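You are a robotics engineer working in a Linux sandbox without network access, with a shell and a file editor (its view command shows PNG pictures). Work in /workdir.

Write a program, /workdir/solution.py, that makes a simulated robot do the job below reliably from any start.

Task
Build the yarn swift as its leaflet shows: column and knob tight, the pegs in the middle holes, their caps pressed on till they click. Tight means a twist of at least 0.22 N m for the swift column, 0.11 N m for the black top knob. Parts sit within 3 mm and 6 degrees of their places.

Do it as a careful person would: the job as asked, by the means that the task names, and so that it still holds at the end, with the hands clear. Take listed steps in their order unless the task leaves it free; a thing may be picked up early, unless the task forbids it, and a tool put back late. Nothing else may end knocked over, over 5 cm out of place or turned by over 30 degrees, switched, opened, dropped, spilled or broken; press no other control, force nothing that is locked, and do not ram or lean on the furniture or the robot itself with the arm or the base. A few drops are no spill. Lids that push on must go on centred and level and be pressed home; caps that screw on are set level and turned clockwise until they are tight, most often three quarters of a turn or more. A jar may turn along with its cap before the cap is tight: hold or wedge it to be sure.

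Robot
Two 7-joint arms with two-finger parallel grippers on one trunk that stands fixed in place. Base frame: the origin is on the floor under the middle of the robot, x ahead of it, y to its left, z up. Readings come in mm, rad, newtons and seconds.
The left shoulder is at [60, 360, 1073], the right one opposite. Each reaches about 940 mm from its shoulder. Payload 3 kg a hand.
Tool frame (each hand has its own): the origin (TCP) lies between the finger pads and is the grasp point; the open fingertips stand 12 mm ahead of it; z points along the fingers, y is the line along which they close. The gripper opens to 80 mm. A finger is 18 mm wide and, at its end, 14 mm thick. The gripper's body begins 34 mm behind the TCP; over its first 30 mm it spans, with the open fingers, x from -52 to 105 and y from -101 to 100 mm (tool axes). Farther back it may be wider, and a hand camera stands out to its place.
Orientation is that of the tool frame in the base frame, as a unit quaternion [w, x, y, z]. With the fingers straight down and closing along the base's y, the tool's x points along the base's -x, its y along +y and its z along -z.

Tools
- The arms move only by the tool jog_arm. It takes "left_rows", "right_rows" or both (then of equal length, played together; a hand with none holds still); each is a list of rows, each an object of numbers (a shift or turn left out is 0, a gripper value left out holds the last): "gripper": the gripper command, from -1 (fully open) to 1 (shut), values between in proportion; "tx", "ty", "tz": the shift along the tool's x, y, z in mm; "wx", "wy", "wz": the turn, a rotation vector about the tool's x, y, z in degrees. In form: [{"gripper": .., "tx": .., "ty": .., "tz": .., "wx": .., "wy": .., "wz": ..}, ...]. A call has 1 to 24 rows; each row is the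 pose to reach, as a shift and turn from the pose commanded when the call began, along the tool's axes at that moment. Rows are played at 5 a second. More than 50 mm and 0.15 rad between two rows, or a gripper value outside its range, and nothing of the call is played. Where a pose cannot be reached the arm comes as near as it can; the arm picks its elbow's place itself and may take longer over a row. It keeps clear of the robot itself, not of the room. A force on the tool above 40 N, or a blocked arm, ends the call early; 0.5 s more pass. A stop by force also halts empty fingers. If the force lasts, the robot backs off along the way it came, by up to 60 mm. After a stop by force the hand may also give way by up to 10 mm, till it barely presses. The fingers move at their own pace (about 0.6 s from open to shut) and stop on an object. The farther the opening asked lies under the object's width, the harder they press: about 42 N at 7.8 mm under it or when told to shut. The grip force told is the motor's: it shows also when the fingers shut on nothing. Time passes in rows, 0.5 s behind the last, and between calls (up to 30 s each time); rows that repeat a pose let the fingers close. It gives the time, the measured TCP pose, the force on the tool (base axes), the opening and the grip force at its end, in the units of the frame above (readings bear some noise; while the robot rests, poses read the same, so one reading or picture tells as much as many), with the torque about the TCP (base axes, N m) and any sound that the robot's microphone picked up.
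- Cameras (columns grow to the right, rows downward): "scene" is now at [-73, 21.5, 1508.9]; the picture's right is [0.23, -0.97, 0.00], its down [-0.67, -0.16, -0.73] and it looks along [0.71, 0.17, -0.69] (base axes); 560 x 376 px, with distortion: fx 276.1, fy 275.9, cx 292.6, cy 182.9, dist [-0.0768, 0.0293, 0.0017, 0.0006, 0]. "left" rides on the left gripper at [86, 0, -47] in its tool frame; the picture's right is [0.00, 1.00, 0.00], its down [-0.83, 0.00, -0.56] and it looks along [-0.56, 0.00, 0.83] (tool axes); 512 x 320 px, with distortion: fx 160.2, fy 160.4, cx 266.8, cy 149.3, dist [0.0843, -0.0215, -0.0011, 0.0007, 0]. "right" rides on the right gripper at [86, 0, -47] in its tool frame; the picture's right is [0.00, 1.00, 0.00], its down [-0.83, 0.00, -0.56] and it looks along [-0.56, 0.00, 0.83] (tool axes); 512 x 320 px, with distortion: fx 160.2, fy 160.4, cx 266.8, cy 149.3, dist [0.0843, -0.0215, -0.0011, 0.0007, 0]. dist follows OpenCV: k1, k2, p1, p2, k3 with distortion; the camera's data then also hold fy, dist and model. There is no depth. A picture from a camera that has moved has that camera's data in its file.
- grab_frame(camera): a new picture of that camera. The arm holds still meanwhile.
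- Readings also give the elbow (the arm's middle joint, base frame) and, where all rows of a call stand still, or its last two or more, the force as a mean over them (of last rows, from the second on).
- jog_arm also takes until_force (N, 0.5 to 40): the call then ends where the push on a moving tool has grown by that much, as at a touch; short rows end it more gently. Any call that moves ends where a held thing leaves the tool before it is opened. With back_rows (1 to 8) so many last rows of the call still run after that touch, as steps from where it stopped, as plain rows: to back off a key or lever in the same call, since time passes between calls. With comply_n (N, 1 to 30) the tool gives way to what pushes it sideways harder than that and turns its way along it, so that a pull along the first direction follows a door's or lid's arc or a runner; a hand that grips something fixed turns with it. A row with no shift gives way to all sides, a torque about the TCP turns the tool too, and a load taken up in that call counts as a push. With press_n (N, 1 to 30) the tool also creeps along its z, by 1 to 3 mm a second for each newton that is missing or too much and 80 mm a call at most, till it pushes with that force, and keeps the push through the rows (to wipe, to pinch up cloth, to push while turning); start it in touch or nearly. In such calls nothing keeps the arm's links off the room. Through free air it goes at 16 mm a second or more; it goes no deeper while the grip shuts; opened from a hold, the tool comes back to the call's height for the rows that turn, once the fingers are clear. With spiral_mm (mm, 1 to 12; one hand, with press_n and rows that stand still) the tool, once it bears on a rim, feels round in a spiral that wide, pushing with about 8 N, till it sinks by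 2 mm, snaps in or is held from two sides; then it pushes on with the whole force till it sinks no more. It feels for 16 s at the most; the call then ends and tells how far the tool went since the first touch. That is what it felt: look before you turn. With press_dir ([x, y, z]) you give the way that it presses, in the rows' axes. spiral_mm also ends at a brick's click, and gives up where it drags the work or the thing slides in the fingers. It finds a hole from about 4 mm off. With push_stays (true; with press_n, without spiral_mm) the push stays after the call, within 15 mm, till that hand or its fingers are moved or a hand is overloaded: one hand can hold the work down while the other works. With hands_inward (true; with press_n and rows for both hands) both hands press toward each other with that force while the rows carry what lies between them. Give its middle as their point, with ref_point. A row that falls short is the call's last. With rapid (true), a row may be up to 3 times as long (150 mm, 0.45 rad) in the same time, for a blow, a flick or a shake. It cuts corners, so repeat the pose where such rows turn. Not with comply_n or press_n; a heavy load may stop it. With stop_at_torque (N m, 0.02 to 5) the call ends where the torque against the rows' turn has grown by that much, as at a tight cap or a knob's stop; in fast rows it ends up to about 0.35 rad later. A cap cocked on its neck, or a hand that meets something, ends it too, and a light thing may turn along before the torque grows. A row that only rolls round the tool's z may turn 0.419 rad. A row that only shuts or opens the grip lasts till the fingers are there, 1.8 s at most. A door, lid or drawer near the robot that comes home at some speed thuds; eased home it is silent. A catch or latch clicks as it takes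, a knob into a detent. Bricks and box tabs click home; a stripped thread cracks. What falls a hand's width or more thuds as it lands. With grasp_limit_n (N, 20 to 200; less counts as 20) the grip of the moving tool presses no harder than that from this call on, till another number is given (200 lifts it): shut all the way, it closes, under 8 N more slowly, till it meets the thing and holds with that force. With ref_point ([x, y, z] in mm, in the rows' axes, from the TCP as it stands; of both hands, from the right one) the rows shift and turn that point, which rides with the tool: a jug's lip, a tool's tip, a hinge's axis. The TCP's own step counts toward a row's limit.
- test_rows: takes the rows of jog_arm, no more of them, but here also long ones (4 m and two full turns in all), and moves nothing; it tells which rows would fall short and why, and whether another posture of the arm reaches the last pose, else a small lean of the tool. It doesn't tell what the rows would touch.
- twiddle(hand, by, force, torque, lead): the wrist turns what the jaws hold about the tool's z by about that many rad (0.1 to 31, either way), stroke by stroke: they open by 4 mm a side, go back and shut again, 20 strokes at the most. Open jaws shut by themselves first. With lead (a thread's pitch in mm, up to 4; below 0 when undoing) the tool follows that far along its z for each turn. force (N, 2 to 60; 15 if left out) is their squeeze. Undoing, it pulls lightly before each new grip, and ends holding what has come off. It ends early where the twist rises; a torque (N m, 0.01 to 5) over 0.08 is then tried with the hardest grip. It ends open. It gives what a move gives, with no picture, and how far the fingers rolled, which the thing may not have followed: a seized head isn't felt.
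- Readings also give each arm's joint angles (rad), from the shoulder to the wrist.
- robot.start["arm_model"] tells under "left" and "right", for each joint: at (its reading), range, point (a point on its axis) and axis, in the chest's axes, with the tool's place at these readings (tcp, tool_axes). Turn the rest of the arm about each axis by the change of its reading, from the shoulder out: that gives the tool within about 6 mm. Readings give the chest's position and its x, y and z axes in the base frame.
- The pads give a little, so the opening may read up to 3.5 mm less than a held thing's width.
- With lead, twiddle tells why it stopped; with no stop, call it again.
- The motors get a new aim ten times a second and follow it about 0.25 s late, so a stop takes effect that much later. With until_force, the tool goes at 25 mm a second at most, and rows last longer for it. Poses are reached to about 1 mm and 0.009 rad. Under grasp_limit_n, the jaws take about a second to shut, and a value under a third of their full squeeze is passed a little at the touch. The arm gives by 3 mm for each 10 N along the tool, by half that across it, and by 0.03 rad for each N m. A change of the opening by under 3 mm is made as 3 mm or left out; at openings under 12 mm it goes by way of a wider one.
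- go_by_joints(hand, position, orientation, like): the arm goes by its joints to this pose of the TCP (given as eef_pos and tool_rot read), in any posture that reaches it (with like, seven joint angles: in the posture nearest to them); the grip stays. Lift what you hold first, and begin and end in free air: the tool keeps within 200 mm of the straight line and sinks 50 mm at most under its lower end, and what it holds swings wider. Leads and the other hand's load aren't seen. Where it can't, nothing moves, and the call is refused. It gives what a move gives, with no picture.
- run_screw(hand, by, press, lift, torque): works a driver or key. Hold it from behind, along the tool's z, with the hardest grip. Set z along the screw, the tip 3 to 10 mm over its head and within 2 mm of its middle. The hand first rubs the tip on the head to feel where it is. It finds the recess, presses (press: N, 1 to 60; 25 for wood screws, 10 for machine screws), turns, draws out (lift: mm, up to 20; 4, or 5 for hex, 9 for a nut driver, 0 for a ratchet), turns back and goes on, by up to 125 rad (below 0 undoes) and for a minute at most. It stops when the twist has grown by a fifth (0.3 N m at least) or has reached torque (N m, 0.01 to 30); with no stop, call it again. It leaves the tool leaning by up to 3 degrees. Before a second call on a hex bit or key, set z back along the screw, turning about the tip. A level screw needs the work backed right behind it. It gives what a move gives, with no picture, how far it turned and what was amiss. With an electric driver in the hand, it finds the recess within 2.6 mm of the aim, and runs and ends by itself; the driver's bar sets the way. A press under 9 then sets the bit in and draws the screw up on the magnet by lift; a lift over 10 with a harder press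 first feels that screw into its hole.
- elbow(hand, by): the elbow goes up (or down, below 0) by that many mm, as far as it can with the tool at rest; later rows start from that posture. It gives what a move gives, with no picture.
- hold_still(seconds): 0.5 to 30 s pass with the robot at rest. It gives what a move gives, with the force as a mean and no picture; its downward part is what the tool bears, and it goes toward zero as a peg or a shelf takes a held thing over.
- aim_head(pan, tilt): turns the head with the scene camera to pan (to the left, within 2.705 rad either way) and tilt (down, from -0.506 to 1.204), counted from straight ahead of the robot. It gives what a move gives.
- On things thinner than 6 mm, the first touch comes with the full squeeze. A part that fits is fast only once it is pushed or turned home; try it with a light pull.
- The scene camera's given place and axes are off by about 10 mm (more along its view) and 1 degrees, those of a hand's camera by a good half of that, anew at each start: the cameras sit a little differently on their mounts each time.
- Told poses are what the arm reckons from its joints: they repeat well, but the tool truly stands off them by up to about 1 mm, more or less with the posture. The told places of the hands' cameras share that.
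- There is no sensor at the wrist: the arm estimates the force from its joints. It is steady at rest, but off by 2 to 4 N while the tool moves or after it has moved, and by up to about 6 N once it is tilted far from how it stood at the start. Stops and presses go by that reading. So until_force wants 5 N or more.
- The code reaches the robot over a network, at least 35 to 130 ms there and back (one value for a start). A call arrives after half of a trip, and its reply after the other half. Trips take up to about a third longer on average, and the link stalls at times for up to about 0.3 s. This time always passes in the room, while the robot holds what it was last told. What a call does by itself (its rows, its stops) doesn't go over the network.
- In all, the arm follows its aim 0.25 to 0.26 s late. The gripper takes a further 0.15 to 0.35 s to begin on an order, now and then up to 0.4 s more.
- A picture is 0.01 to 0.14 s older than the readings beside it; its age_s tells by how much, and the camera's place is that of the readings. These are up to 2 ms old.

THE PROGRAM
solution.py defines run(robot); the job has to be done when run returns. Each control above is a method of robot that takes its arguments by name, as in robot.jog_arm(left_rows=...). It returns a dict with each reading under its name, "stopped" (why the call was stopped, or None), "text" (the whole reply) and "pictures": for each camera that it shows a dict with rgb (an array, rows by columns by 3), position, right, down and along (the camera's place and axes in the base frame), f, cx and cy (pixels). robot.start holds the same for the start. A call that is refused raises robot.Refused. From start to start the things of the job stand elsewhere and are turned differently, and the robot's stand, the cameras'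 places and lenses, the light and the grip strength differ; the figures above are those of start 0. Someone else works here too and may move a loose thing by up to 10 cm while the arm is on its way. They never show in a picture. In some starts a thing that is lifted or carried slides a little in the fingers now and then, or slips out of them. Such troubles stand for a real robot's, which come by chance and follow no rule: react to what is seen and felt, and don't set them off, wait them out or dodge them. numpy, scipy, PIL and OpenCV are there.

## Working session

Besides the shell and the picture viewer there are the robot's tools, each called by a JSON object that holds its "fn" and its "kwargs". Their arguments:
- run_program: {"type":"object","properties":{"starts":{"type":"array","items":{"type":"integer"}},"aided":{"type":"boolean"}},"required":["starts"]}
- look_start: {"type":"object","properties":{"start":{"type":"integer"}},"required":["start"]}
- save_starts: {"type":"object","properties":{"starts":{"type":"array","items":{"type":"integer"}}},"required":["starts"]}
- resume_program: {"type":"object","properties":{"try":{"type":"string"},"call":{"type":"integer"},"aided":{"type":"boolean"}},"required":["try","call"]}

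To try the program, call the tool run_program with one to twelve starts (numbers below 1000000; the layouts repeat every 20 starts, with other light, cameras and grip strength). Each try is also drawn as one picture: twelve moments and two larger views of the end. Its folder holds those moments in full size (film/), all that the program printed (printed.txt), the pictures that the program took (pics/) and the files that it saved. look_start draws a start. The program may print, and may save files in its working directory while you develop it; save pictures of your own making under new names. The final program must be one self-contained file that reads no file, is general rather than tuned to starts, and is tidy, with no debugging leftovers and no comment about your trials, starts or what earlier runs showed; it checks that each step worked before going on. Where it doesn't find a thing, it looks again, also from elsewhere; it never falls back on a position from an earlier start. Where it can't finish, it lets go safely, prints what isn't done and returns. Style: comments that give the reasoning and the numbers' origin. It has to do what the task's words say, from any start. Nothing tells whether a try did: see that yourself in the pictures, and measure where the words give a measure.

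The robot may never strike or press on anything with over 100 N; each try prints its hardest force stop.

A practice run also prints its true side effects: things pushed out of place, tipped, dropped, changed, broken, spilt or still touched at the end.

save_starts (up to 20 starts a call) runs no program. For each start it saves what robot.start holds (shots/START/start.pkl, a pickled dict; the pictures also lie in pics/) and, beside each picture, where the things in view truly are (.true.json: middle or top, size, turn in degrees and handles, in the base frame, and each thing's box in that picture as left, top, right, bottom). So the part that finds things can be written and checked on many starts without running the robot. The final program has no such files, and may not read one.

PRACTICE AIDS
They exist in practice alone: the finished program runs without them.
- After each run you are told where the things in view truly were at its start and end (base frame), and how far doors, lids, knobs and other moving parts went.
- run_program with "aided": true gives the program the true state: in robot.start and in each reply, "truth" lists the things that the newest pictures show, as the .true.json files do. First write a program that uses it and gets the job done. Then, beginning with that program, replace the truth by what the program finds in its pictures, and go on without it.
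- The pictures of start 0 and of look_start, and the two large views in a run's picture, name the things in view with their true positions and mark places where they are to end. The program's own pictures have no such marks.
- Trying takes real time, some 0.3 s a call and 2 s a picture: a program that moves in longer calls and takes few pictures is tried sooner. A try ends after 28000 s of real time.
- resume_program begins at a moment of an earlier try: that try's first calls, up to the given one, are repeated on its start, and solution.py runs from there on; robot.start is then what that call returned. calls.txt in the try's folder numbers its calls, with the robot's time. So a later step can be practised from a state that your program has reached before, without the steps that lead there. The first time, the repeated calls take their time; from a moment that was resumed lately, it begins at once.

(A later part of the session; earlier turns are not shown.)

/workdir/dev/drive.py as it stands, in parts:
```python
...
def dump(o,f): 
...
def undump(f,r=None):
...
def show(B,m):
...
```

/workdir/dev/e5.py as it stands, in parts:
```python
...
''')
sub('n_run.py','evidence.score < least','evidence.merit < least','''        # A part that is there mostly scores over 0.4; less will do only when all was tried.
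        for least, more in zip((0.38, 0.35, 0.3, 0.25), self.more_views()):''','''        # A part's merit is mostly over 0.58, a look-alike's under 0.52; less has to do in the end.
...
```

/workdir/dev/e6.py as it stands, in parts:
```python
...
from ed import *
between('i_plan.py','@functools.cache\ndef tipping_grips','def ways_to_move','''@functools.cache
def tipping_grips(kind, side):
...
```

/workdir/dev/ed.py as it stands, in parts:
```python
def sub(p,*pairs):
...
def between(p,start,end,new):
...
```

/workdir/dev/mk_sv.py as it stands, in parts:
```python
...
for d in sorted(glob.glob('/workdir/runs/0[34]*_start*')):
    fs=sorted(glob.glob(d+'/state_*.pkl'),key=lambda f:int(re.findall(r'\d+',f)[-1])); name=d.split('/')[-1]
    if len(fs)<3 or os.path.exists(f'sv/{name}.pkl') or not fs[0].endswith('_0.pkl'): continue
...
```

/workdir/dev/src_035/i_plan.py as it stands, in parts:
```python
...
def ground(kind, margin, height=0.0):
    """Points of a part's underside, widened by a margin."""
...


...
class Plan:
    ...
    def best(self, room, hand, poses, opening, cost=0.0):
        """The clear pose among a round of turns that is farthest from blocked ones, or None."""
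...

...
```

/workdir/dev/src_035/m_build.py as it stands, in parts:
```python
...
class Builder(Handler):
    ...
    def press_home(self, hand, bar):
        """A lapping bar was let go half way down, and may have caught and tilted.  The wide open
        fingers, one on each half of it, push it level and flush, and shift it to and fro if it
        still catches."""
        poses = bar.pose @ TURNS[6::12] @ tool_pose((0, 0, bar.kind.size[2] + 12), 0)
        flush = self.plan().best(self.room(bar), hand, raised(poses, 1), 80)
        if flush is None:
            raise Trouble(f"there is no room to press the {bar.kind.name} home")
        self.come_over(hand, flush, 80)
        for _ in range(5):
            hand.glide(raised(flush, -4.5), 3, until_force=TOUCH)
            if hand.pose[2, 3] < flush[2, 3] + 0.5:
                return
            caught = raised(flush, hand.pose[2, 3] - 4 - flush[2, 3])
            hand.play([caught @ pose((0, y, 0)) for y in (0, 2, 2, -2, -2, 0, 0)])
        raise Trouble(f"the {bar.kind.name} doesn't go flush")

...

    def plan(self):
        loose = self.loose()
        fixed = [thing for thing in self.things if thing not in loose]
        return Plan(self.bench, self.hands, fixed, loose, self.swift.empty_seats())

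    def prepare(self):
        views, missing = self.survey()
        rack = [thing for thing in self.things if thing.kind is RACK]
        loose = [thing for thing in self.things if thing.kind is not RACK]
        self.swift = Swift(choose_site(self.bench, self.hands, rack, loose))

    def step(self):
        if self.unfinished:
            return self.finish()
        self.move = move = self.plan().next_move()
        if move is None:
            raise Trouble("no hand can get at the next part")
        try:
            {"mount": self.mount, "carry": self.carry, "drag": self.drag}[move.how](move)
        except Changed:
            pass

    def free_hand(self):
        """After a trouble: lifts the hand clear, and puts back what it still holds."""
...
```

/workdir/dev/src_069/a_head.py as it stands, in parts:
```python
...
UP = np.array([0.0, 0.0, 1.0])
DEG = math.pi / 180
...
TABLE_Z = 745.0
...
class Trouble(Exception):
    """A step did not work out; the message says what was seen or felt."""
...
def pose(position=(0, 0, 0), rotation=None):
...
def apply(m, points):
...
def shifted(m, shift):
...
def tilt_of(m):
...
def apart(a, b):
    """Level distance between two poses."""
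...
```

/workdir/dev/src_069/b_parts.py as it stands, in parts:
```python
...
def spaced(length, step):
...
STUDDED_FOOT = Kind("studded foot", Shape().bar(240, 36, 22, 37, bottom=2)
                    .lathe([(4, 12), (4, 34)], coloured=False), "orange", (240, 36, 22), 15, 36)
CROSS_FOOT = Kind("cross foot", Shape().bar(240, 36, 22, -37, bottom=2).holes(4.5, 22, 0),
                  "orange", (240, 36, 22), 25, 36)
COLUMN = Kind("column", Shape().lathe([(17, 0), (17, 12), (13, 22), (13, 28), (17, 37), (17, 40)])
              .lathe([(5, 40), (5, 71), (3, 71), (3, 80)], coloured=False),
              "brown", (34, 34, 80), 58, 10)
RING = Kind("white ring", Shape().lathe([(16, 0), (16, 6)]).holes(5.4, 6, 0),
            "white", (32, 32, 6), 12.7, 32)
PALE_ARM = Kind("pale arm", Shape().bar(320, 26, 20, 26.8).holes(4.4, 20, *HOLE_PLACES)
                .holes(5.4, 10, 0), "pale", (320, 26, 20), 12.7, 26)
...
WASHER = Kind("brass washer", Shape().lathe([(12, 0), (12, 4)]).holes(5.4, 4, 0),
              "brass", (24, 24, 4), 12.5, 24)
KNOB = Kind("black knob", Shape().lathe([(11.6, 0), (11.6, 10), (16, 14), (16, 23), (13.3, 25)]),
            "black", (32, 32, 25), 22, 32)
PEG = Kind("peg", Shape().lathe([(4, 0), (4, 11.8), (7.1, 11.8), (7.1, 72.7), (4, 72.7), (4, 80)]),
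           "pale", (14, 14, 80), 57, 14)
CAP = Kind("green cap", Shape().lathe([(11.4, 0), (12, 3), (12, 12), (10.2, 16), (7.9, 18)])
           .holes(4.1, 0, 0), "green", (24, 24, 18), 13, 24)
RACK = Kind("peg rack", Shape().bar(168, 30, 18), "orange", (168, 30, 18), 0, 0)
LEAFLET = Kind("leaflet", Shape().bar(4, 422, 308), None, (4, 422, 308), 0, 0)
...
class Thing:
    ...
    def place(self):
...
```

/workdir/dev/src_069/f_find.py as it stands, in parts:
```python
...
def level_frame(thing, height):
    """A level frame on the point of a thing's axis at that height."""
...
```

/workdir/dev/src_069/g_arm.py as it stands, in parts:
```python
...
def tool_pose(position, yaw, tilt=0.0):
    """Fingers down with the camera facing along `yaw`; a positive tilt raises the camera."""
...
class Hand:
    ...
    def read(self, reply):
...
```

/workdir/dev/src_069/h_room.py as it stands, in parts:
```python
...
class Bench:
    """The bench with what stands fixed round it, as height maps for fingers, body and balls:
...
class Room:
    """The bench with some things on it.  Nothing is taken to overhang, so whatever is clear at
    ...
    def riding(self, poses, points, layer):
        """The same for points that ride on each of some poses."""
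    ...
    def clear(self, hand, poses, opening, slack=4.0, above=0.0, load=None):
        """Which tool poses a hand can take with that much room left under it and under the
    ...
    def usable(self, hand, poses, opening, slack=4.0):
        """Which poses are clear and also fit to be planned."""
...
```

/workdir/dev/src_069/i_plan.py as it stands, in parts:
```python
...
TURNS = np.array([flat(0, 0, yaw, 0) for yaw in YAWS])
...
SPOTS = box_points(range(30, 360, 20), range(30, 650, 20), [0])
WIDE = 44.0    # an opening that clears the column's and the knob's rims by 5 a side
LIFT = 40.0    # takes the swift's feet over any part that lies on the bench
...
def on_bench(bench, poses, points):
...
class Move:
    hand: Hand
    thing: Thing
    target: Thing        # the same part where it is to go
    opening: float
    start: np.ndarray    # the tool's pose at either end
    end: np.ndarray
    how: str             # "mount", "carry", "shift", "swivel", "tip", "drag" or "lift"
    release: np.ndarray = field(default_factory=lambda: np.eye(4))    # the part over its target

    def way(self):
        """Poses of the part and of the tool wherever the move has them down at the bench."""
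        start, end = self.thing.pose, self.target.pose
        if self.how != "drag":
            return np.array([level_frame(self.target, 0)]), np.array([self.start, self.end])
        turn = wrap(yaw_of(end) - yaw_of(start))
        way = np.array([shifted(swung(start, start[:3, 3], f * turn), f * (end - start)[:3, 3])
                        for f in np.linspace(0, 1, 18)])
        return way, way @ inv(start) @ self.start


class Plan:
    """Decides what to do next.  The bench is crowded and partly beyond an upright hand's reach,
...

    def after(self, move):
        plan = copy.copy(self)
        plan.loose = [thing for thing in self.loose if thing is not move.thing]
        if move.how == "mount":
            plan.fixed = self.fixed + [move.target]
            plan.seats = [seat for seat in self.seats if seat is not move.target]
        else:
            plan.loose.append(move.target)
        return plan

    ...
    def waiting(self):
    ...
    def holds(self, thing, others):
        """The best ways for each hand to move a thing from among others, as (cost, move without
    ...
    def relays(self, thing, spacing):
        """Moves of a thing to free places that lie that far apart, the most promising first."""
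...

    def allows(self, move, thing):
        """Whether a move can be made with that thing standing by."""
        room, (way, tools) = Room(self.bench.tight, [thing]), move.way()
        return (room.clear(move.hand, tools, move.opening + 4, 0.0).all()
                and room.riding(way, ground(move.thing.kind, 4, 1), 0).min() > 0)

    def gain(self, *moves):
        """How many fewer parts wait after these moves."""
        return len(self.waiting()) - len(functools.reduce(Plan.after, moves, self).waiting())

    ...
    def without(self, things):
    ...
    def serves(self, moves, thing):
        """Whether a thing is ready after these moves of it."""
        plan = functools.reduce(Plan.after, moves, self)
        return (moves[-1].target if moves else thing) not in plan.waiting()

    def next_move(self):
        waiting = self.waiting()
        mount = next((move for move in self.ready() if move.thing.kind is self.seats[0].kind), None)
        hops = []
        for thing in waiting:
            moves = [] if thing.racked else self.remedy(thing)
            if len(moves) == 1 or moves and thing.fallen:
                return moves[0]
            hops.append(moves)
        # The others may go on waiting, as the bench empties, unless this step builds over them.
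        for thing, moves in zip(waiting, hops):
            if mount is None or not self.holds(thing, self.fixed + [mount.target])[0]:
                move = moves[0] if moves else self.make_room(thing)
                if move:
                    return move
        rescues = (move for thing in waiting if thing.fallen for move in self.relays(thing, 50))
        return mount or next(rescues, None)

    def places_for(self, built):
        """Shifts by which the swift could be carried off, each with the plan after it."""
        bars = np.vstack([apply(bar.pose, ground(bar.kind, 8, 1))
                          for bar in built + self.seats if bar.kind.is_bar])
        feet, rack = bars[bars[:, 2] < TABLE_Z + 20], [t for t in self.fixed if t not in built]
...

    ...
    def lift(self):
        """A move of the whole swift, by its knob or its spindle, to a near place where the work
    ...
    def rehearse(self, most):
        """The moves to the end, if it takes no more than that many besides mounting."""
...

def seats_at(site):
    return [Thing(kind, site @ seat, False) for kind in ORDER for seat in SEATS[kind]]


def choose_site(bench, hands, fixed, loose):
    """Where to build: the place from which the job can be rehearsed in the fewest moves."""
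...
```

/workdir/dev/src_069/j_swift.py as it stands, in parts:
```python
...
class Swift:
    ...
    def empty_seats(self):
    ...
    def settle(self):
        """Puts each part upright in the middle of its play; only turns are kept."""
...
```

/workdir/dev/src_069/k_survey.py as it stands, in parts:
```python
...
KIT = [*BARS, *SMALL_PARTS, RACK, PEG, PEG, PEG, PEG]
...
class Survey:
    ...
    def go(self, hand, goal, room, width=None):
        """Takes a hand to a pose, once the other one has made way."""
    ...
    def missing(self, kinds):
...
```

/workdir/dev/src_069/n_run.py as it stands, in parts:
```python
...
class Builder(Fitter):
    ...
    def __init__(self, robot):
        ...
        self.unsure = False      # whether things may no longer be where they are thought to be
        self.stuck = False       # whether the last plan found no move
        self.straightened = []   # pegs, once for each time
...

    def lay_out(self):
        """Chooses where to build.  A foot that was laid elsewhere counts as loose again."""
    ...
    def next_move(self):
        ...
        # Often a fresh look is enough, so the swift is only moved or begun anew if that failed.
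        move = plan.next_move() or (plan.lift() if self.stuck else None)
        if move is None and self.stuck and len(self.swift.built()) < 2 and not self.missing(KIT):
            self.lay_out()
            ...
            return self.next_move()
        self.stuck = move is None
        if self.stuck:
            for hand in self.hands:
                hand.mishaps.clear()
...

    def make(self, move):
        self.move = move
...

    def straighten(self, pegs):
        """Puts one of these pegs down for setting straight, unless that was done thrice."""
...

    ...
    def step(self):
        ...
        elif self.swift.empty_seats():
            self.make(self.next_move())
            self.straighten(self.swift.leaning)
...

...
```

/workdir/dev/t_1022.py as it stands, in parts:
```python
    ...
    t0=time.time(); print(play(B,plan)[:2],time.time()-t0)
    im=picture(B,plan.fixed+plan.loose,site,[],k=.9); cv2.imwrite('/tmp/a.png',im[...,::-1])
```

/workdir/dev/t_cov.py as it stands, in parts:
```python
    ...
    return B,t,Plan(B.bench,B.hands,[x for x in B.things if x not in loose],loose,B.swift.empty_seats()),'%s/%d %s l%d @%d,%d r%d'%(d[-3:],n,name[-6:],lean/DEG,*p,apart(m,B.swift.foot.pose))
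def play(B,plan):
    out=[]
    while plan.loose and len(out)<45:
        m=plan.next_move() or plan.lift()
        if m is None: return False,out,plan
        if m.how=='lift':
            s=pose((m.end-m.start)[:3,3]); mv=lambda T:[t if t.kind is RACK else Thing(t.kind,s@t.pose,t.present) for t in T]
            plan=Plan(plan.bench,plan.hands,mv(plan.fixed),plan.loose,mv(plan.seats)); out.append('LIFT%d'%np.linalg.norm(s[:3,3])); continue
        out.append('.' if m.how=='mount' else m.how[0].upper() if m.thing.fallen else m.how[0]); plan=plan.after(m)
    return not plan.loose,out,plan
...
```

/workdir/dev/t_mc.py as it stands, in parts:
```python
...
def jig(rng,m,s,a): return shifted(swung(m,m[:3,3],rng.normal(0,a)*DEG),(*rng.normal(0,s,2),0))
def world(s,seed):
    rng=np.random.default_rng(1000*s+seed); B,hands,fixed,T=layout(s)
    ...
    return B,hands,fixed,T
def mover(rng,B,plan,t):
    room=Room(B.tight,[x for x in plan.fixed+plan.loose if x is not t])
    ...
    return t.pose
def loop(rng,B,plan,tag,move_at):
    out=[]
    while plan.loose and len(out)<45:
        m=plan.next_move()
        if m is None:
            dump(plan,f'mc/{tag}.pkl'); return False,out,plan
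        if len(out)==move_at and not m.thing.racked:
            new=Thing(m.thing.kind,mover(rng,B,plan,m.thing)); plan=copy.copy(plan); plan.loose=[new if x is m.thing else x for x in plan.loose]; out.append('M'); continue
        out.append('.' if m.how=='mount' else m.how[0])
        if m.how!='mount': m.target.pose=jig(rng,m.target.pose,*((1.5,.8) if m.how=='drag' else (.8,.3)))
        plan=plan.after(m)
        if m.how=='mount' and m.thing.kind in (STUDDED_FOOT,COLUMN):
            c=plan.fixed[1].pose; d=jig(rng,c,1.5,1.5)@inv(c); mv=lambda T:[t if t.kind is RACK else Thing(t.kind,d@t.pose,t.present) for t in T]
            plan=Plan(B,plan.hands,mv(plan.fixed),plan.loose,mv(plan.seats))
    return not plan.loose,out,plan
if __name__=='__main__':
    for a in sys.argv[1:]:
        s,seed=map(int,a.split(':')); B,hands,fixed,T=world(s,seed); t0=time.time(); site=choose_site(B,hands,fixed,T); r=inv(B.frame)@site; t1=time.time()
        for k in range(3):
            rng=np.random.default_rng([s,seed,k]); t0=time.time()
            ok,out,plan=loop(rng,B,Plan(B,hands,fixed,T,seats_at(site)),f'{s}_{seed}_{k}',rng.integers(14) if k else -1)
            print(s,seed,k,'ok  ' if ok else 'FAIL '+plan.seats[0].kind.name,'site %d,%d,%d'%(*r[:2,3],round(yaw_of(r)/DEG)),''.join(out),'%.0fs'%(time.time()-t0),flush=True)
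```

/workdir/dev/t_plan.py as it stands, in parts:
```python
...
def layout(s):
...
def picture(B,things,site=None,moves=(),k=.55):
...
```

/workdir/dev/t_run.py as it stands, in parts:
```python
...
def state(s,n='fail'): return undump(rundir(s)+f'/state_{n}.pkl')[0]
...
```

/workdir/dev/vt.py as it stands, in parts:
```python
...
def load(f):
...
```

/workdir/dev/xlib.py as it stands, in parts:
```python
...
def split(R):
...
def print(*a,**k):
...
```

View /tmp/m.png

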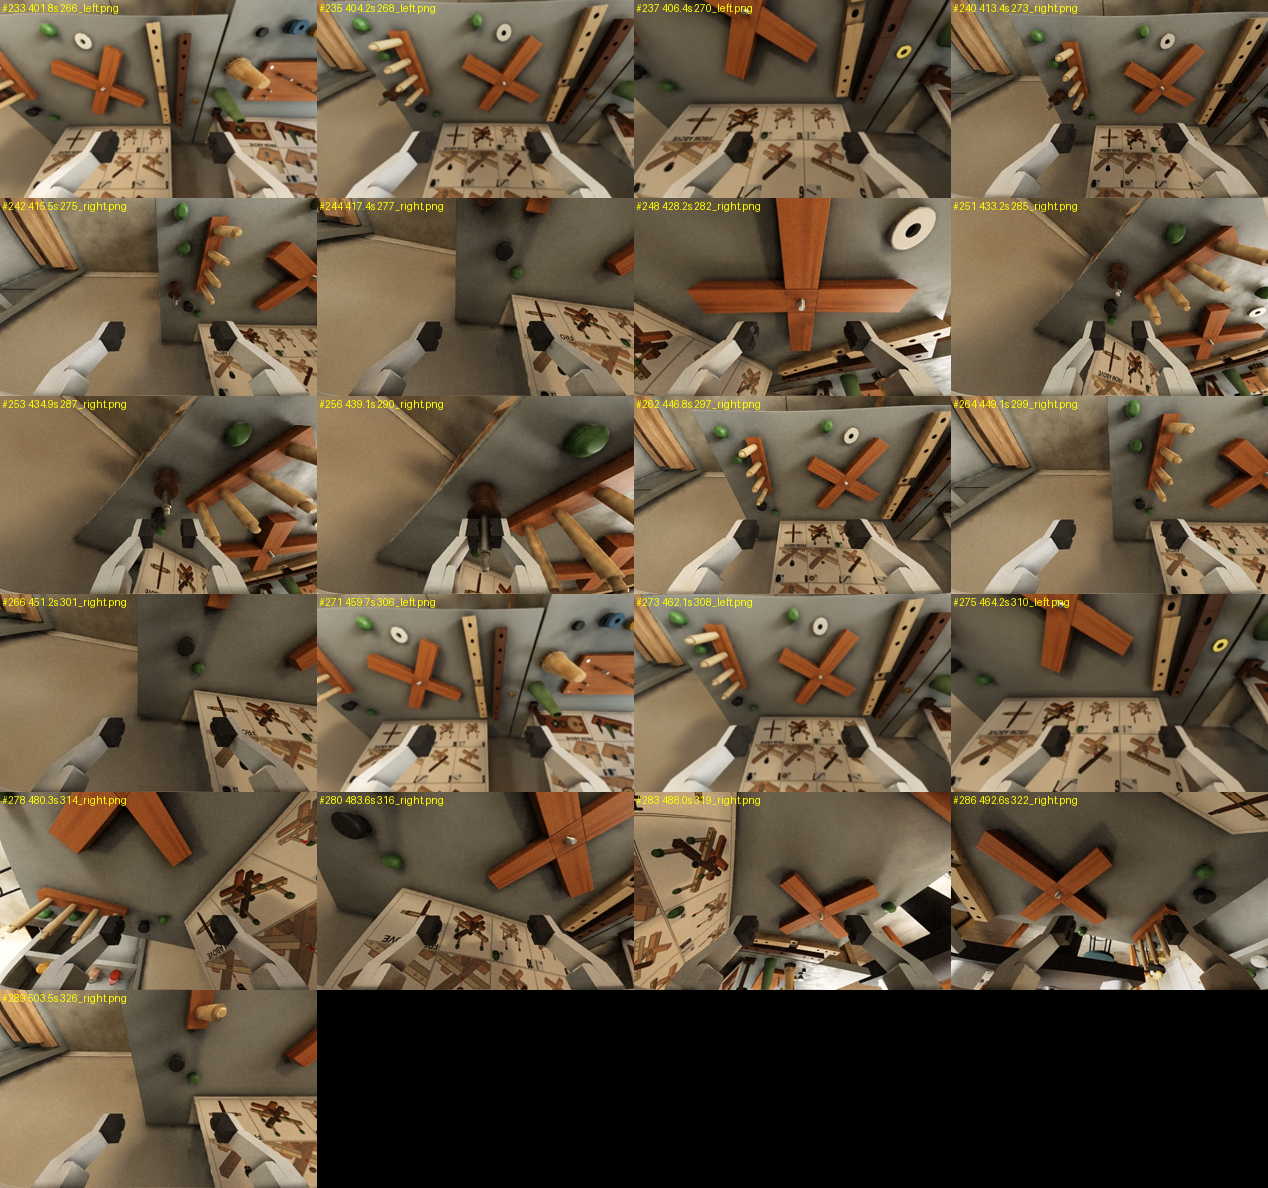

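```bash
cd /workdir/dev && cat ed.py && python - <<'EOF'
from ed import sub
s=open('/workdir/src/i_plan.py').read()
a=s.index('    def places_for(self, built):'); b=s.index('def seats_at(site):')
new='''    def rehearse(self, most, left=0):
        """The moves till only so many loose parts are left, if it takes no more than `most`
        besides mounting."""
        plan, moves = self, []
        while len(plan.loose) > left:
            move = plan.next_move()
            if move is None or sum(m.how != "mount" for m in moves + [move]) > most:
                return None
            moves.append(move)
            plan = plan.after(move)
        return moves

    def lead_up(self, *moves):
        """The moves that follow these, up to the next mounting, or None."""
        return functools.reduce(Plan.after, moves, self).rehearse(6, len(self.loose) - 1)

    def carried_off(self, shift):
        """The plan with the swift shifted."""
        fixed, seats = ([t if t.kind is RACK else Thing(t.kind, shifted(t.pose, shift), t.present)
                         for t in things] for things in (self.fixed, self.seats))
        return Plan(self.bench, self.hands, fixed, self.loose, seats)

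    def burden(self, centre):
        """How many parts wait, weighed by whether a hand can take them and has room to spare."""
        return sum(1 + 3 * (not self.holds(thing, self.fixed + self.loose)[0])
                   + max(1 - math.dist(thing.place, centre) / 260, 0) for thing in self.waiting())

    def shifts(self, built):
        """Shifts by which the swift could be carried off, the most promising first."""
        bars = np.vstack([apply(bar.pose, ground(bar.kind, 8, 1))
                          for bar in built + self.seats if bar.kind.is_bar])
        feet, rack = bars[bars[:, 2] < TABLE_Z + 20], [t for t in self.fixed if t not in built]
        room, rated = Room(self.bench, rack + self.loose), []
        for shift in (apply(self.bench.frame, SPOTS) - feet.mean(0)) * (1, 1, 0):
            way = np.array([pose(shift)] + [pose(f * shift + LIFT * UP) for f in spaced(1, 0.1)])
            if on_bench(self.bench, way[:1], feet)[0] and room.riding(way, bars, 1).min() > 0:
                burden = self.carried_off(shift).burden(built[0].place + shift)
                rated.append((burden + np.linalg.norm(shift) / 1000, shift))
        return [shift for _, shift in sorted(rated, key=lambda item: item[0])]

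    def lifts(self):
        """Moves of the whole swift, by its knob or its spindle."""
        built = [thing for thing in self.fixed if thing.kind is not RACK]
        handles = [thing for kind in (KNOB, COLUMN) for thing in built if thing.kind is kind]
        if not handles:
            return
        # The fingertips stay 2.5 over the highest part that the spindle carries.
        handle, flats = handles[0], (CROSS_FOOT, RING, PALE_ARM, WASHER)
        height = max(handle.kind.grip_height,
                     max(t.top for t in built if t.kind in flats) + 14.5 - handle.place[2])
        tools = handle.pose @ TURNS @ tool_pose((0, 0, height), 0)
        here = Room(self.bench, self.fixed + self.loose)
        for shift in self.shifts(built):
            there = Room(self.bench, self.carried_off(shift).fixed + self.loose)
            foot = Thing(STUDDED_FOOT, shifted(built[0].pose, shift))
            for hand in self.hands:
                fits = tools[there.usable(hand, shifted(tools, shift), WIDE, 20.0)]
                start = here.best(hand, fits, WIDE) if len(fits) else None
                if start is not None:
                    yield Move(hand, handle, foot, WIDE, start, shifted(start, shift), "lift")
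                    break

    def clearing(self, moves, things):
        """Moves that take these things well out of the way of other moves, or None."""
        def aside(thing):
            return all(self.allows(move, thing, 8.0) for move in moves)

        plan, steps = self, []
        for thing in itertools.filterfalse(aside, things):
            steps.append(next((step for step in itertools.islice(plan.relays(thing, 30), 80)
                               if aside(step.target) and plan.gain(step) >= 0), None))
            if steps[-1] is None:
                return None
            plan = plan.after(steps[-1])
        return steps

    def way_out(self):
        """The first move out of a deadlock, as when a part has dropped close to the swift or an
        arm has no place to go.  The swift is carried off; if that doesn't do, a way is worked
        out as if the small parts were gone, and they are cleared away for it."""
        small = [thing for thing in self.loose if thing.kind in (RING, WASHER, KNOB, CAP)
                 and thing.kind is not self.seats[0].kind and not thing.fallen]
        for gone in ([], small) if small else ([],):
            bare = self.without(gone)
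            for first in itertools.chain([[]], ([m] for m in itertools.islice(bare.lifts(), 20))):
                later = bare.lead_up(*first)
                steps = self.clearing(first + later, gone) if later else None
                if steps is not None and self.lead_up(*steps, *first):
                    return (steps + first + later)[0]
        return None


'''
open('/workdir/src/i_plan.py','w').write(s[:a]+new+s[b:])
sub('i_plan.py','''    def after(self, move):
        plan = copy.copy(self)
''','''    def after(self, move):
        if move.how == "lift":
            return self.carried_off((move.end - move.start)[:3, 3])
        plan = copy.copy(self)
''',
'''    def allows(self, move, thing):
        """Whether a move can be made with that thing standing by."""
        room, (way, tools) = Room(self.bench.tight, [thing]), move.way()
        return (room.clear(move.hand, tools, move.opening + 4, 0.0).all()
                and room.riding(way, ground(move.thing.kind, 4, 1), 0).min() > 0)''',
'''    def allows(self, move, thing, berth=0.0):
        """Whether a move can be made with that thing standing by."""
        room, (way, tools) = Room(self.bench.tight, [thing], berth), move.way()
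        return (room.clear(move.hand, tools, move.opening + 4, 0.0).all()
                and room.riding(way, ground(move.target.kind, 4, 1), 0).min() > 0)''',
'''        if self.how != "drag":
            return np.array([level_frame(self.target, 0)]), np.array([self.start, self.end])
''','''        if self.how != "drag":
            turns = TURNS[:7:6] if self.how == "lift" else TURNS[:1]    # the swift has two feet
            return level_frame(self.target, 0) @ turns, np.array([self.start, self.end])
''',
'''    target: Thing        # the same part where it is to go''','''    target: Thing        # the same part where it is to go; of the whole swift, its foot''')
sub('n_run.py','''        move = plan.next_move() or (plan.lift() if self.stuck else None)
''','''        move = plan.next_move() or (plan.way_out() if self.stuck else None)
''','''        self.stuck = move is None
        if self.stuck:
''','''        self.stuck = move is None or self.stuck and move.how != "mount"
        if move is None:
''','''        self.stuck = False       # whether the last plan found no move''','''        self.stuck = False       # whether a plan has found no move since the last mounting''')
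EOF
cat build.sh; cat mc/a.txt mc/b.txt
```

```text
def sub(p,*pairs):
    p='/workdir/src/'+p; s=open(p).read()
    for a,b in zip(pairs[::2],pairs[1::2]):
        assert s.count(a)==1,(p,a,s.count(a))
        s=s.replace(a,b)
    open(p,'w').write(s)
def between(p,start,end,new):
    p='/workdir/src/'+p; s=open(p).read(); a=s.index(start); b=s.index(end,a+1) if end else len(s)
    open(p,'w').write(s[:a]+new+s[b:])
cd /workdir; cat src/*.py > dev/sol.py
2 1 0 FAIL pale arm site 180,400,165 cccccc.c...d 11s
2 1 1 FAIL pale arm site 180,400,165 ccccccM....d 10s
2 1 2 ok   site 180,400,165 ccMccc....dcd............ 10s
2 2 0 ok   site 180,400,165 cdccccc....dcd............ 9s
2 2 1 FAIL pale arm site 180,400,165 cMccccc....d 7s
2 2 2 ok   site 180,400,165 cMccccc....dcd............ 7s
2 3 0 ok   site 179,400,150 cccccc....dcd............ 8s
2 3 1 ok   site 179,400,150 cccccc...c.Mdcd............ 8s
2 3 2 ok   site 179,400,150 cccccc..M..dcd............ 8s
1 1 0 ok   site 180,340,30 ccdcc.d..c............. 5s
1 1 1 ok   site 180,340,30 ccdccMd.c..c............. 6s
1 1 2 ok   site 180,340,30 ccdcc.dc.....M.......... 5s
3 1 0 ok   site 180,340,0 cccc.d....d........... 10s
3 1 1 ok   site 180,340,0 cccc.M....d........... 10s
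3 1 2 ok   site 180,340,0 cccc.d....Md........... 10s
```

```bash
cd /workdir/dev && bash build.sh && cat > t_wo.py <<'EOF'
from t_mc import *
def sh(B,m):
    if m.how=='lift': return '[LIFT %d,%d]'%tuple((inv(B.frame)@m.target.pose)[:2,3])
    return show(B,m).replace(' carry ',' ').replace(' t0 ',' ')
def go(plan,rng=None):
    B=plan.bench; out=[]; stuck=True
    while plan.loose and len(out)<40:
        t0=time.time(); m=plan.next_move(); w=m is None
        m=m or plan.way_out()
        if m is None: return False,out,plan
        out.append('W%.0fs'%(time.time()-t0)*w+sh(B,m))
        if rng and m.how not in('mount','lift'): m.target.pose=jig(rng,m.target.pose,*((1.5,.8) if m.how=='drag' else (.8,.3)))
        if rng and m.how=='lift': m.end=shifted(m.end,(*rng.normal(0,1,2),0))
        plan=plan.after(m)
    return not plan.loose,out,plan
if __name__=='__main__':
    for a in sys.argv[1:]:
        if a=='1022':
            import t_1022; plan=t_1022.state()[1]
        else: plan=undump(f'mc/{a}.pkl')
        ok,out,p=go(plan,np.random.default_rng(0)); print(a,'ok  ' if ok else 'FAIL',''.join(out),flush=True)
        if not ok: cv2.imwrite(f'/workdir/view/w{a}.png',picture(p.bench,p.fixed+p.loose,None,[],k=.7)[...,::-1])
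EOF
OMP_NUM_THREADS=1 timeout 560 python t_wo.py 1022 2_1_0 2_1_1 2_2_1; cat mc/a.txt mc/b.txt | tail -n +10
```

```text
1022 ok   [l brass 93,251>90,250]W98s[r black 36,212>70,190]W94s[l green 33,272>130,210]W16s[LIFT 190,390][l dark  235,570>30,330][l drag pale  188,639>190,570]LLLLLLLRLRLL
2_1_0 FAIL W63s[l brass 29,311>50,330]W49s[l green 188,189>30,229][l dark  231,570>190,230][l drag pale  191,635>190,570]LLLLLLL
2_1_1 FAIL W44s[LIFT 190,409][l dark  228,569>190,250][l drag pale  191,635>250,589]LLLLLLL
2_2_1 ok   W13s[LIFT 170,390][l dark  228,570>190,249][l drag pale  193,640>190,570]LLLLLLLRLRLL
0 1 0 ok   site 149,299,165 ccdc.dc....d........... 18s
0 1 1 ok   site 149,299,165 ccdc.dc..M..d........... 20s
0 1 2 ok   site 149,299,165 ccd.dccMd....d........... 20s
4 1 0 ok   site 210,380,45 ddccc................ 3s
4 1 1 ok   site 210,380,45 ddccc................ 3s
4 1 2 ok   site 210,380,45 ddccc.M............... 3s
6 1 0 ok   site 164,320,45 dcccc.d............... 4s
6 1 1 ok   site 164,320,45 dcccc.dM............... 4s
6 1 2 ok   site 164,320,45 dcccc.d....M........... 4s
8 1 0 ok   site 135,280,60 cdccccd.....cd........... 42s
8 1 1 FAIL studded foot site 135,280,60 cdccccMc 47s
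8 1 2 ok   site 135,280,60 cdccccd....Md.cd........... 43s
10 1 0 ok   site 135,280,30 cdcc.dc............... 15s
10 1 1 ok   site 135,280,30 cdcdc.Md............... 12s
10 1 2 ok   site 135,280,30 cdcc.dc......Mc......... 10s
1 1 0 ok   site 180,340,30 ccdcc.d..c............. 5s
1 1 1 ok   site 180,340,30 ccdccMd.c..c............. 6s
1 1 2 ok   site 180,340,30 ccdcc.dc.....M.......... 5s
3 1 0 ok   site 180,340,0 cccc.d....d........... 10s
3 1 1 ok   site 180,340,0 cccc.M....d........... 10s
3 1 2 ok   site 180,340,0 cccc.d....Md........... 10s
```

```bash
cd /workdir/dev && ps aux | grep t_mc | head; tail -5 mc/b.txt; cat > t_wo2.py <<'EOF'
from t_wo import *
plan=undump('mc/2_1_1.pkl'); ok,out,p=go(plan,np.random.default_rng(0)); dump(p,'mc/x1.pkl')
built=[t for t in p.fixed if t.kind is not RACK]
print([t.kind.name for t in p.waiting()],len(p.shifts(built)),len(list(p.lifts())))
EOF
OMP_NUM_THREADS=1 timeout 560 python t_wo2.py
```

```text
agent    26554  0.0  0.0   4320  2636 ?        S    02:59   0:00 grep t_mc
1 1 1 ok   site 180,340,30 ccdccMd.c..c............. 6s
1 1 2 ok   site 180,340,30 ccdcc.dc.....M.......... 5s
3 1 0 ok   site 180,340,0 cccc.d....d........... 10s
3 1 1 ok   site 180,340,0 cccc.M....d........... 10s
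3 1 2 ok   site 180,340,0 cccc.d....Md........... 10s
['peg', 'green cap'] 32 32
```

View /workdir/view/w2_1_1.png

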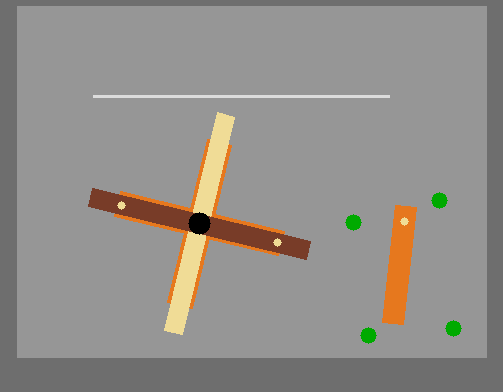

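```bash
cd /workdir/dev && python - <<'EOF'
from ed import sub,between
between('i_plan.py','    def way_out(self):','def seats_at(site):','''    def ways_out(self):
        """Series of moves that end a deadlock, as when a part has dropped close to the swift or an
        arm has no place to go.  The swift is carried off; if that doesn't do, a way is worked
        out as if the small parts were gone, and they are cleared away for it."""
        small = [thing for thing in self.loose if thing.kind in (RING, WASHER, KNOB, CAP)
                 and thing.kind is not self.seats[0].kind and not thing.fallen]
        for gone in ([], small) if small else ([],):
            bare = self.without(gone)
            for lift in itertools.chain([[]], ([m] for m in itertools.islice(bare.lifts(), 30))):
                later = bare.lead_up(*lift)
                steps = self.clearing(lift + later, gone) if later else None
                if steps is not None and self.lead_up(*steps, *lift):
                    yield steps + lift

    def way_out(self):
        """One of those after which the job can be finished, or else at least go on."""
        found = []
        for moves in itertools.islice(self.ways_out(), 8):
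            if self.after(*moves).rehearse(10):
                return moves
            found = found or moves
        return found


''')
sub('i_plan.py','''    def after(self, move):
        if move.how == "lift":
            return self.carried_off((move.end - move.start)[:3, 3])
        plan = copy.copy(self)
        plan.loose = [thing for thing in self.loose if thing is not move.thing]
        if move.how == "mount":
            plan.fixed = self.fixed + [move.target]
            plan.seats = [seat for seat in self.seats if seat is not move.target]
        else:
            plan.loose.append(move.target)
        return plan
''','''    def after(self, *moves):
        plan = copy.copy(self)
        for move in moves:
            plan.loose = [thing for thing in plan.loose if thing is not move.thing]
            if move.how == "lift":
                plan = plan.carried_off((move.end - move.start)[:3, 3])
            elif move.how == "mount":
                plan.fixed = plan.fixed + [move.target]
                plan.seats = [seat for seat in plan.seats if seat is not move.target]
            else:
                plan.loose.append(move.target)
        return plan
''',
'len(functools.reduce(Plan.after, moves, self).waiting())','len(self.after(*moves).waiting())',
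'''        plan = functools.reduce(Plan.after, moves, self)
        return (moves[-1].target if moves else thing) not in plan.waiting()''','''        return (moves[-1].target if moves else thing) not in self.after(*moves).waiting()''',
'functools.reduce(Plan.after, moves, self).rehearse(6,','self.after(*moves).rehearse(6,')
sub('n_run.py','''        move = plan.next_move() or (plan.way_out() if self.stuck else None)
''','''        move = None if self.agenda else plan.next_move()
        if move is None and self.stuck:
            self.agenda = self.agenda or plan.way_out()
''')
between('n_run.py','    def next_move(self):','    def make(self, move):','''    def plan(self):
        """Works out the next move, or several if they only help together."""
        self.swift.settle()
        loose, seats = self.loose(), self.swift.empty_seats()
        if all(thing.kind is not seats[0].kind for thing in loose):
            raise Trouble(f"the {seats[0].kind.name} is nowhere to be seen")
        fixed = [thing for thing in self.things if thing not in loose]
        plan = Plan(self.bench, self.hands, fixed, loose, seats)
        move = plan.next_move()
        # Often a fresh look is enough, so the swift is only begun anew or moved if that failed.
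        if move is None and self.stuck and len(self.swift.built()) < 2 and not self.missing(KIT):
            self.lay_out()
            self.stuck = False
            return self.plan()
        moves = [move] if move else plan.way_out() if self.stuck else []
        self.stuck = not moves
        if self.stuck:
            for hand in self.hands:
                hand.mishaps.clear()
            raise Trouble(f"no hand can get the {seats[0].kind.name} to its seat")
        return moves

''')
between('n_run.py','    def make(self, move):','    def straighten(self, pegs):','''    def make(self, moves):
        skills = {"mount": self.mount, "drag": self.drag, "lift": self.lift}
        try:
            for self.move in moves:
                skills.get(self.move.how, self.carry)(self.move)
        except Changed:
            pass
        except Trouble:
            self.move.hand.mishaps += [self.move.start, self.move.end]
            raise

''')
sub('n_run.py','''        self.stuck = False       # whether a plan has found no move since the last mounting''','''        self.stuck = False       # whether the last plan found no move''','self.make(self.next_move())','self.make(self.plan())')
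EOF
bash build.sh; grep -n "next_move\|\.plan\b" *.py | grep -v "^sol" | head -20; cat mc/a.txt mc/b.txt | tail -n +25
```

```text
t_1022b.py:7:        m=p.next_move()
t_cov.py:24:        m=plan.next_move() or plan.lift()
t_dbg.py:9:            m=plan.next_move()
t_mc.py:21:        m=plan.next_move()
t_mr.py:16:print(show(B.bench,plan.next_move()))
t_wo.py:8:        t0=time.time(); m=plan.next_move(); w=m is None
1 1 0 ok   site 180,340,30 ccdcc.d..c............. 5s
1 1 1 ok   site 180,340,30 ccdccMd.c..c............. 6s
1 1 2 ok   site 180,340,30 ccdcc.dc.....M.......... 5s
3 1 0 ok   site 180,340,0 cccc.d....d........... 10s
3 1 1 ok   site 180,340,0 cccc.M....d........... 10s
3 1 2 ok   site 180,340,0 cccc.d....Md........... 10s
5 1 0 FAIL black knob site 135,299,30 c..c...d.. 9s
5 1 1 FAIL black knob site 135,299,30 c..c...d.. 9s
5 1 2 FAIL black knob site 135,299,30 c..c.Mc..d.. 11s
7 1 0 ok   site 179,339,165 ccc.....d........... 13s
7 1 1 ok   site 179,339,165 Mccc.....d........... 14s
7 1 2 ok   site 179,339,165 ccc.....dMc........... 13s
9 1 0 ok   site 135,320,15 dcd.dccc............... 12s
9 1 1 ok   site 135,320,15 dcd.dccc....Md........... 10s
9 1 2 ok   site 135,320,15 dcdccc..Mc.............. 2s
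```

```bash
cd /workdir/dev && python - <<'EOF'
s=open('t_wo.py').read()
a=s.index('def go('); b=s.index("if __name__")
s=s[:a]+'''def go(plan,rng=None):
    B=plan.bench; out=[]
    while plan.loose and len(out)<40:
        t0=time.time(); m=plan.next_move(); w=m is None
        M=[m] if m else plan.way_out()
        if not M: return False,out,plan
        out.append('W%.0fs'%(time.time()-t0)*w+''.join(sh(B,m) for m in M)+'|'*w)
        for m in M:
            if rng and m.how not in('mount','lift'): m.target.pose=jig(rng,m.target.pose,*((1.5,.8) if m.how=='drag' else (.8,.3)))
            if rng and m.how=='lift': m.end=shifted(m.end,(*rng.normal(0,1,2),0))
        plan=plan.after(*M)
    return not plan.loose,out,plan
'''+s[b:]
open('t_wo.py','w').write(s)
s=open('t_cov.py').read()
a=s.index('def play('); b=s.index("if __name__")
s=s[:a]+'''def play(B,plan):
    out=[]
    while plan.loose and len(out)<45:
        m=plan.next_move(); M=[m] if m else plan.way_out()
        if not M: return False,out,plan
        for m in M: out.append('LIFT%d'%apart(m.end,m.start) if m.how=='lift' else '.' if m.how=='mount' else m.how[0].upper() if m.thing.fallen else m.how[0])
        plan=plan.after(*M)
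    return not plan.loose,out,plan
'''+s[b:]
open('t_cov.py','w').write(s)
EOF
cat > t_5.py <<'EOF'
from t_wo import *
p=undump('mc/5_1_0.pkl'); B=p.bench
print('lean',tilt_of(B.leaflet.pose)/DEG)
for t in p.waiting(): print(t.kind.name,apply(inv(B.frame),t.place).round(),[round(math.dist(t.place[:2],h.shoulder[:2])) for h in p.hands],[(round(c),m.how,m.hand.name) for c,m in p.holds(t,p.fixed+p.loose)[0]],len(p.without([x for x in p.loose if x is not t]).holds(t,[x for x in p.fixed if x.kind is RACK])[0]))
B0,h,f,T=world(5,1)
cv2.imwrite('/tmp/a.png',np.hstack([picture(B,f+T,None,[],k=.7),picture(p.bench,p.fixed+p.loose,None,[],k=.7)])[...,::-1])
import glob
for d in sorted(glob.glob('/workdir/runs/*_start*')):
    if int(d.split('start')[-1])%20==5:
        S=sorted(glob.glob(d+'/state_*.pkl'),key=lambda f:int(f.split('_')[-1][:-4]))
        if len(S)>2:
            try: b=undump(S[2])[0]; print(d[-14:],'lean %.1f'%(tilt_of(b.bench.leaflet.pose)/DEG),[apply(inv(b.bench.frame),t.place).round(1)[:2] for t in b.things if t.kind is KNOB],apply(inv(b.bench.frame),b.bench.leaflet.place).round(1))
            except Exception as e: print(d,repr(e)[:60])
EOF
OMP_NUM_THREADS=1 timeout 560 python t_5.py
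```

```text
lean 11.082183246889402
black knob [383. 111.   0.] [1015, 850] [] 0
s/035_start165 lean 13.3 [array([377.3, 108.2])] [375.6 361.8   0.4]
s/039_start185 lean 13.2 [array([379.4, 109.8])] [379.6 364.4   0. ]
s/053_start205 lean 12.9 [array([380.6, 111.2])] [379.5 365.3  -0.1]
```

View /tmp/a.png

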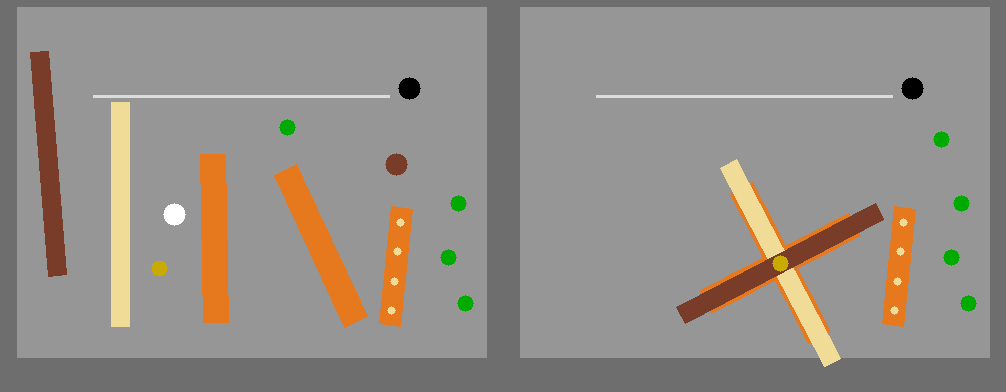

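```bash
cd /workdir/dev && pkill -f t_mc.py; cat mc/a.txt mc/b.txt | grep -c ok; cat mc/a.txt mc/b.txt | grep FAIL; cat > t_real.py <<'EOF'
from t_wo import *
import glob,collections
got=collections.defaultdict(list)
for d in sorted(glob.glob('/workdir/runs/*_start*'))[::-1]:
    s=int(d.split('start')[-1])%20
    S=sorted(glob.glob(d+'/state_*.pkl'),key=lambda f:int(f.split('_')[-1][:-4]))
    if len(S)>2 and len(got[s])<3 and S[0].endswith('_0.pkl'):
        try: b=undump(S[1])[0]
        except Exception as e: continue
        if b.swift and not b.swift.built() and len(b.things)==17:
            got[s].append(d[-13:]); pickle.dump((b.bench.frame,b.bench.leaflet.pose,b.bench.margin,[(t.kind.name,t.pose) for t in b.things]),open(f'mc/real{s}_{len(got[s])}.pk','wb'))
for s in range(20): print(s,got[s])
EOF
OMP_NUM_THREADS=1 python t_real.py
```

```text
34
2 1 0 FAIL pale arm site 180,400,165 cccccc.c...d 11s
2 1 1 FAIL pale arm site 180,400,165 ccccccM....d 10s
2 2 1 FAIL pale arm site 180,400,165 cMccccc....d 7s
8 1 1 FAIL studded foot site 135,280,60 cdccccMc 47s
5 1 0 FAIL black knob site 135,299,30 c..c...d.. 9s
5 1 1 FAIL black knob site 135,299,30 c..c...d.. 9s
5 1 2 FAIL black knob site 135,299,30 c..c.Mc..d.. 11s
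Traceback (most recent call last):
  File "/workdir/dev/t_real.py", line 6, in <module>
    S=sorted(glob.glob(d+'/state_*.pkl'),key=lambda f:int(f.split('_')[-1][:-4]))
  File "/workdir/dev/t_real.py", line 6, in <lambda>
    S=sorted(glob.glob(d+'/state_*.pkl'),key=lambda f:int(f.split('_')[-1][:-4]))
                                                      ~~~^^^^^^^^^^^^^^^^^^^^^^^
ValueError: invalid literal for int() with base 10: 'fail'
```

```bash
cd /workdir/dev && sed -i "s#'/state_\*.pkl'#'/state_[0-9]*.pkl'#" t_real.py && OMP_NUM_THREADS=1 python t_real.py
```

```text
0 ['/040_start200']
1 ['/040_start201']
2 ['/040_start202', '/038_start162', '/036_start162']
3 ['/040_start203']
4 ['/053_start204']
5 ['/053_start205']
6 ['/053_start206']
7 ['/053_start207']
8 ['/067_start228', '067_start1008', '/053_start208']
9 ['067_start1009', '/053_start209']
10 ['/053_start210']
11 ['067_start1011', '/053_start211', '/038_start171']
12 ['/067_start232', '/053_start212', '/040_start192']
13 ['/067_start233', '/053_start213', '/040_start193']
14 ['/067_start234', '/053_start214', '/040_start194']
15 ['/067_start235', '/053_start215', '/040_start195']
16 ['/067_start236', '/040_start196', '/038_start176']
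17 ['/067_start237', '/040_start197', '/038_start177']
18 ['/067_start238', '/040_start198', '/038_start178']
19 ['/067_start239', '/040_start199', '/038_start179']
```

```bash
cd /workdir/dev && python - <<'EOF'
s=open('t_mc.py').read()
a=s.index('def world('); b=s.index("def mover")
s=s[:a]+'''KK={k.name:k for k in [*K.values(),RACK]}
def world(s,seed):
    rng=np.random.default_rng(1000*s+seed); _,hands,_,_=layout(s); F=sorted(glob.glob(f'mc/real{s}_*.pk'))
    fr,lf,mg,T=pickle.load(open(F[(seed-1)%len(F)],'rb')); T=[Thing(KK[n],p) for n,p in T]
    if seed>len(F):
        d=jig(rng,fr,1,.1)@inv(fr); fr=d@fr; lf=d@lf
        for t in T:
            if t.kind not in(PEG,RACK): t.pose=jig(rng,t.pose,1,.3)
    return Bench(fr,Thing(LEAFLET,lf),mg),hands,[t for t in T if t.kind is RACK],[t for t in T if t.kind is not RACK]
'''+s[b:]
a=s.index('def loop('); b=s.index("if __name__")
s=s[:a]+'''def loop(rng,B,plan,tag,move_at):
    out=[]
    while plan.loose and len(out)<50:
        m=plan.next_move(); M=[m]
        if m is None:
            dump(plan,f'mc/{tag}.pkl'); built=[t for t in plan.fixed if t.kind is not RACK]
            if len(built)<2 and 'S' not in out:
                rack=[t for t in plan.fixed if t.kind is RACK]; loose=plan.loose+[Thing(t.kind,t.pose) for t in built]
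                plan=Plan(B,plan.hands,rack,loose,seats_at(choose_site(B,plan.hands,rack,loose))); out.append('S'); continue
            M=plan.way_out(); out.append('W')
            if not M: return False,out,plan
        elif len(out)==move_at and not m.thing.racked:
            new=Thing(m.thing.kind,mover(rng,B,plan,m.thing)); plan=copy.copy(plan); plan.loose=[new if x is m.thing else x for x in plan.loose]; out.append('M'); continue
        for m in M:
            out.append('.' if m.how=='mount' else m.how[0])
            if m.how not in('mount','lift'): m.target.pose=jig(rng,m.target.pose,*((1.5,.8) if m.how=='drag' else (.8,.3)))
        plan=plan.after(*M)
        if m.how=='lift' or m.how=='mount' and m.thing.kind in (STUDDED_FOOT,COLUMN):
            c=plan.fixed[1].pose; d=jig(rng,c,1,1)@inv(c); mv=lambda T:[t if t.kind is RACK else Thing(t.kind,d@t.pose,t.present) for t in T]
            plan=Plan(B,plan.hands,mv(plan.fixed),plan.loose,mv(plan.seats))
    return not plan.loose,out,plan
'''+s[b:].replace('range(3)','range(5)').replace("'%.0fs'%(time.time()-t0)","'%.0fs'%(time.time()-t0),'(site %.0fs)'%(t1-t00)*(k==0)").replace("t0=time.time(); site=","t00=time.time(); site=")
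open('t_mc.py','w').write(s)
EOF
export OMP_NUM_THREADS=1; mkdir -p mc/old; mv mc/*.pkl mc/old/
(nohup python t_mc.py 2:1 2:2 2:3 0:1 4:1 6:1 10:1 12:1 14:1 16:1 18:1 > mc/a.txt 2>&1 &)
(nohup python t_mc.py 8:1 1:1 3:1 5:1 7:1 9:1 11:1 13:1 15:1 17:1 19:1 > mc/b.txt 2>&1 &)
sleep 570; cat mc/a.txt mc/b.txt
```

```text
2 1 0 ok   site 150,420,60 cccdccc....dcd............ 16s (site 187s)
2 1 1 ok   site 150,420,60 cccdccMc....dcd............ 15s 
2 1 2 ok   site 150,420,60 ccMdcccc....dcd............ 16s 
2 1 3 ok   site 150,420,60 cccdccc....dcMd............ 15s 
2 1 4 ok   site 150,420,60 cccMccc....dcd............ 15s 
2 2 0 ok   site 150,419,60 cccdccc....Wldcd............ 57s (site 205s)
8 1 0 ok   site 134,279,150 cdccccdc.....d........... 34s (site 79s)
8 1 1 ok   site 134,279,150 cdccccMc.....d........... 38s 
8 1 2 ok   site 134,279,150 cdccccdc...M..d........... 37s 
8 1 3 ok   site 134,279,150 cdMccccdc.....d........... 40s 
8 1 4 ok   site 134,279,150 cdccccdc...Mc..d........... 41s 
1 1 0 ok   site 180,320,15 cccc.d....d........... 10s (site 15s)
1 1 1 ok   site 180,320,15 cccc.Md....d........... 9s 
1 1 2 ok   site 180,320,15 cccc.d....d..Mc......... 10s 
1 1 3 ok   site 180,320,15 cccc.d....d..M......... 10s 
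1 1 4 ok   site 180,320,15 cccc.d....d.MWlc.......... 15s 
3 1 0 ok   site 179,340,0 ccccd.d....d........... 11s (site 19s)
3 1 1 ok   site 179,340,0 ccccdM.c..c..d........... 15s 
3 1 2 ok   site 179,340,0 ccccd.c...Md............ 14s 
3 1 3 ok   site 179,340,0 ccccd.d.M...d........... 12s 
3 1 4 ok   site 179,340,0 ccccdM.....d........... 12s 
5 1 0 ok   site 135,300,30 dc.c.c...d........... 7s (site 12s)
5 1 1 ok   site 135,300,30 dc..c.c..d..M......... 7s 
5 1 2 ok   site 135,300,30 dc..cMc...d........... 7s 
5 1 3 ok   site 135,300,30 dc..c..Md.d........... 8s 
5 1 4 ok   site 135,300,30 dc..c.c..d........... 8s 
7 1 0 ok   site 180,340,165 ccc.....d........... 8s (site 14s)
7 1 1 ok   site 180,340,165 Mccc.....d........... 11s 
7 1 2 ok   site 180,340,165 ccc.....dM........... 9s 
7 1 3 ok   site 180,340,165 ccc.....Md........... 12s 
7 1 4 ok   site 180,340,165 ccc.....d........... 11s 
```

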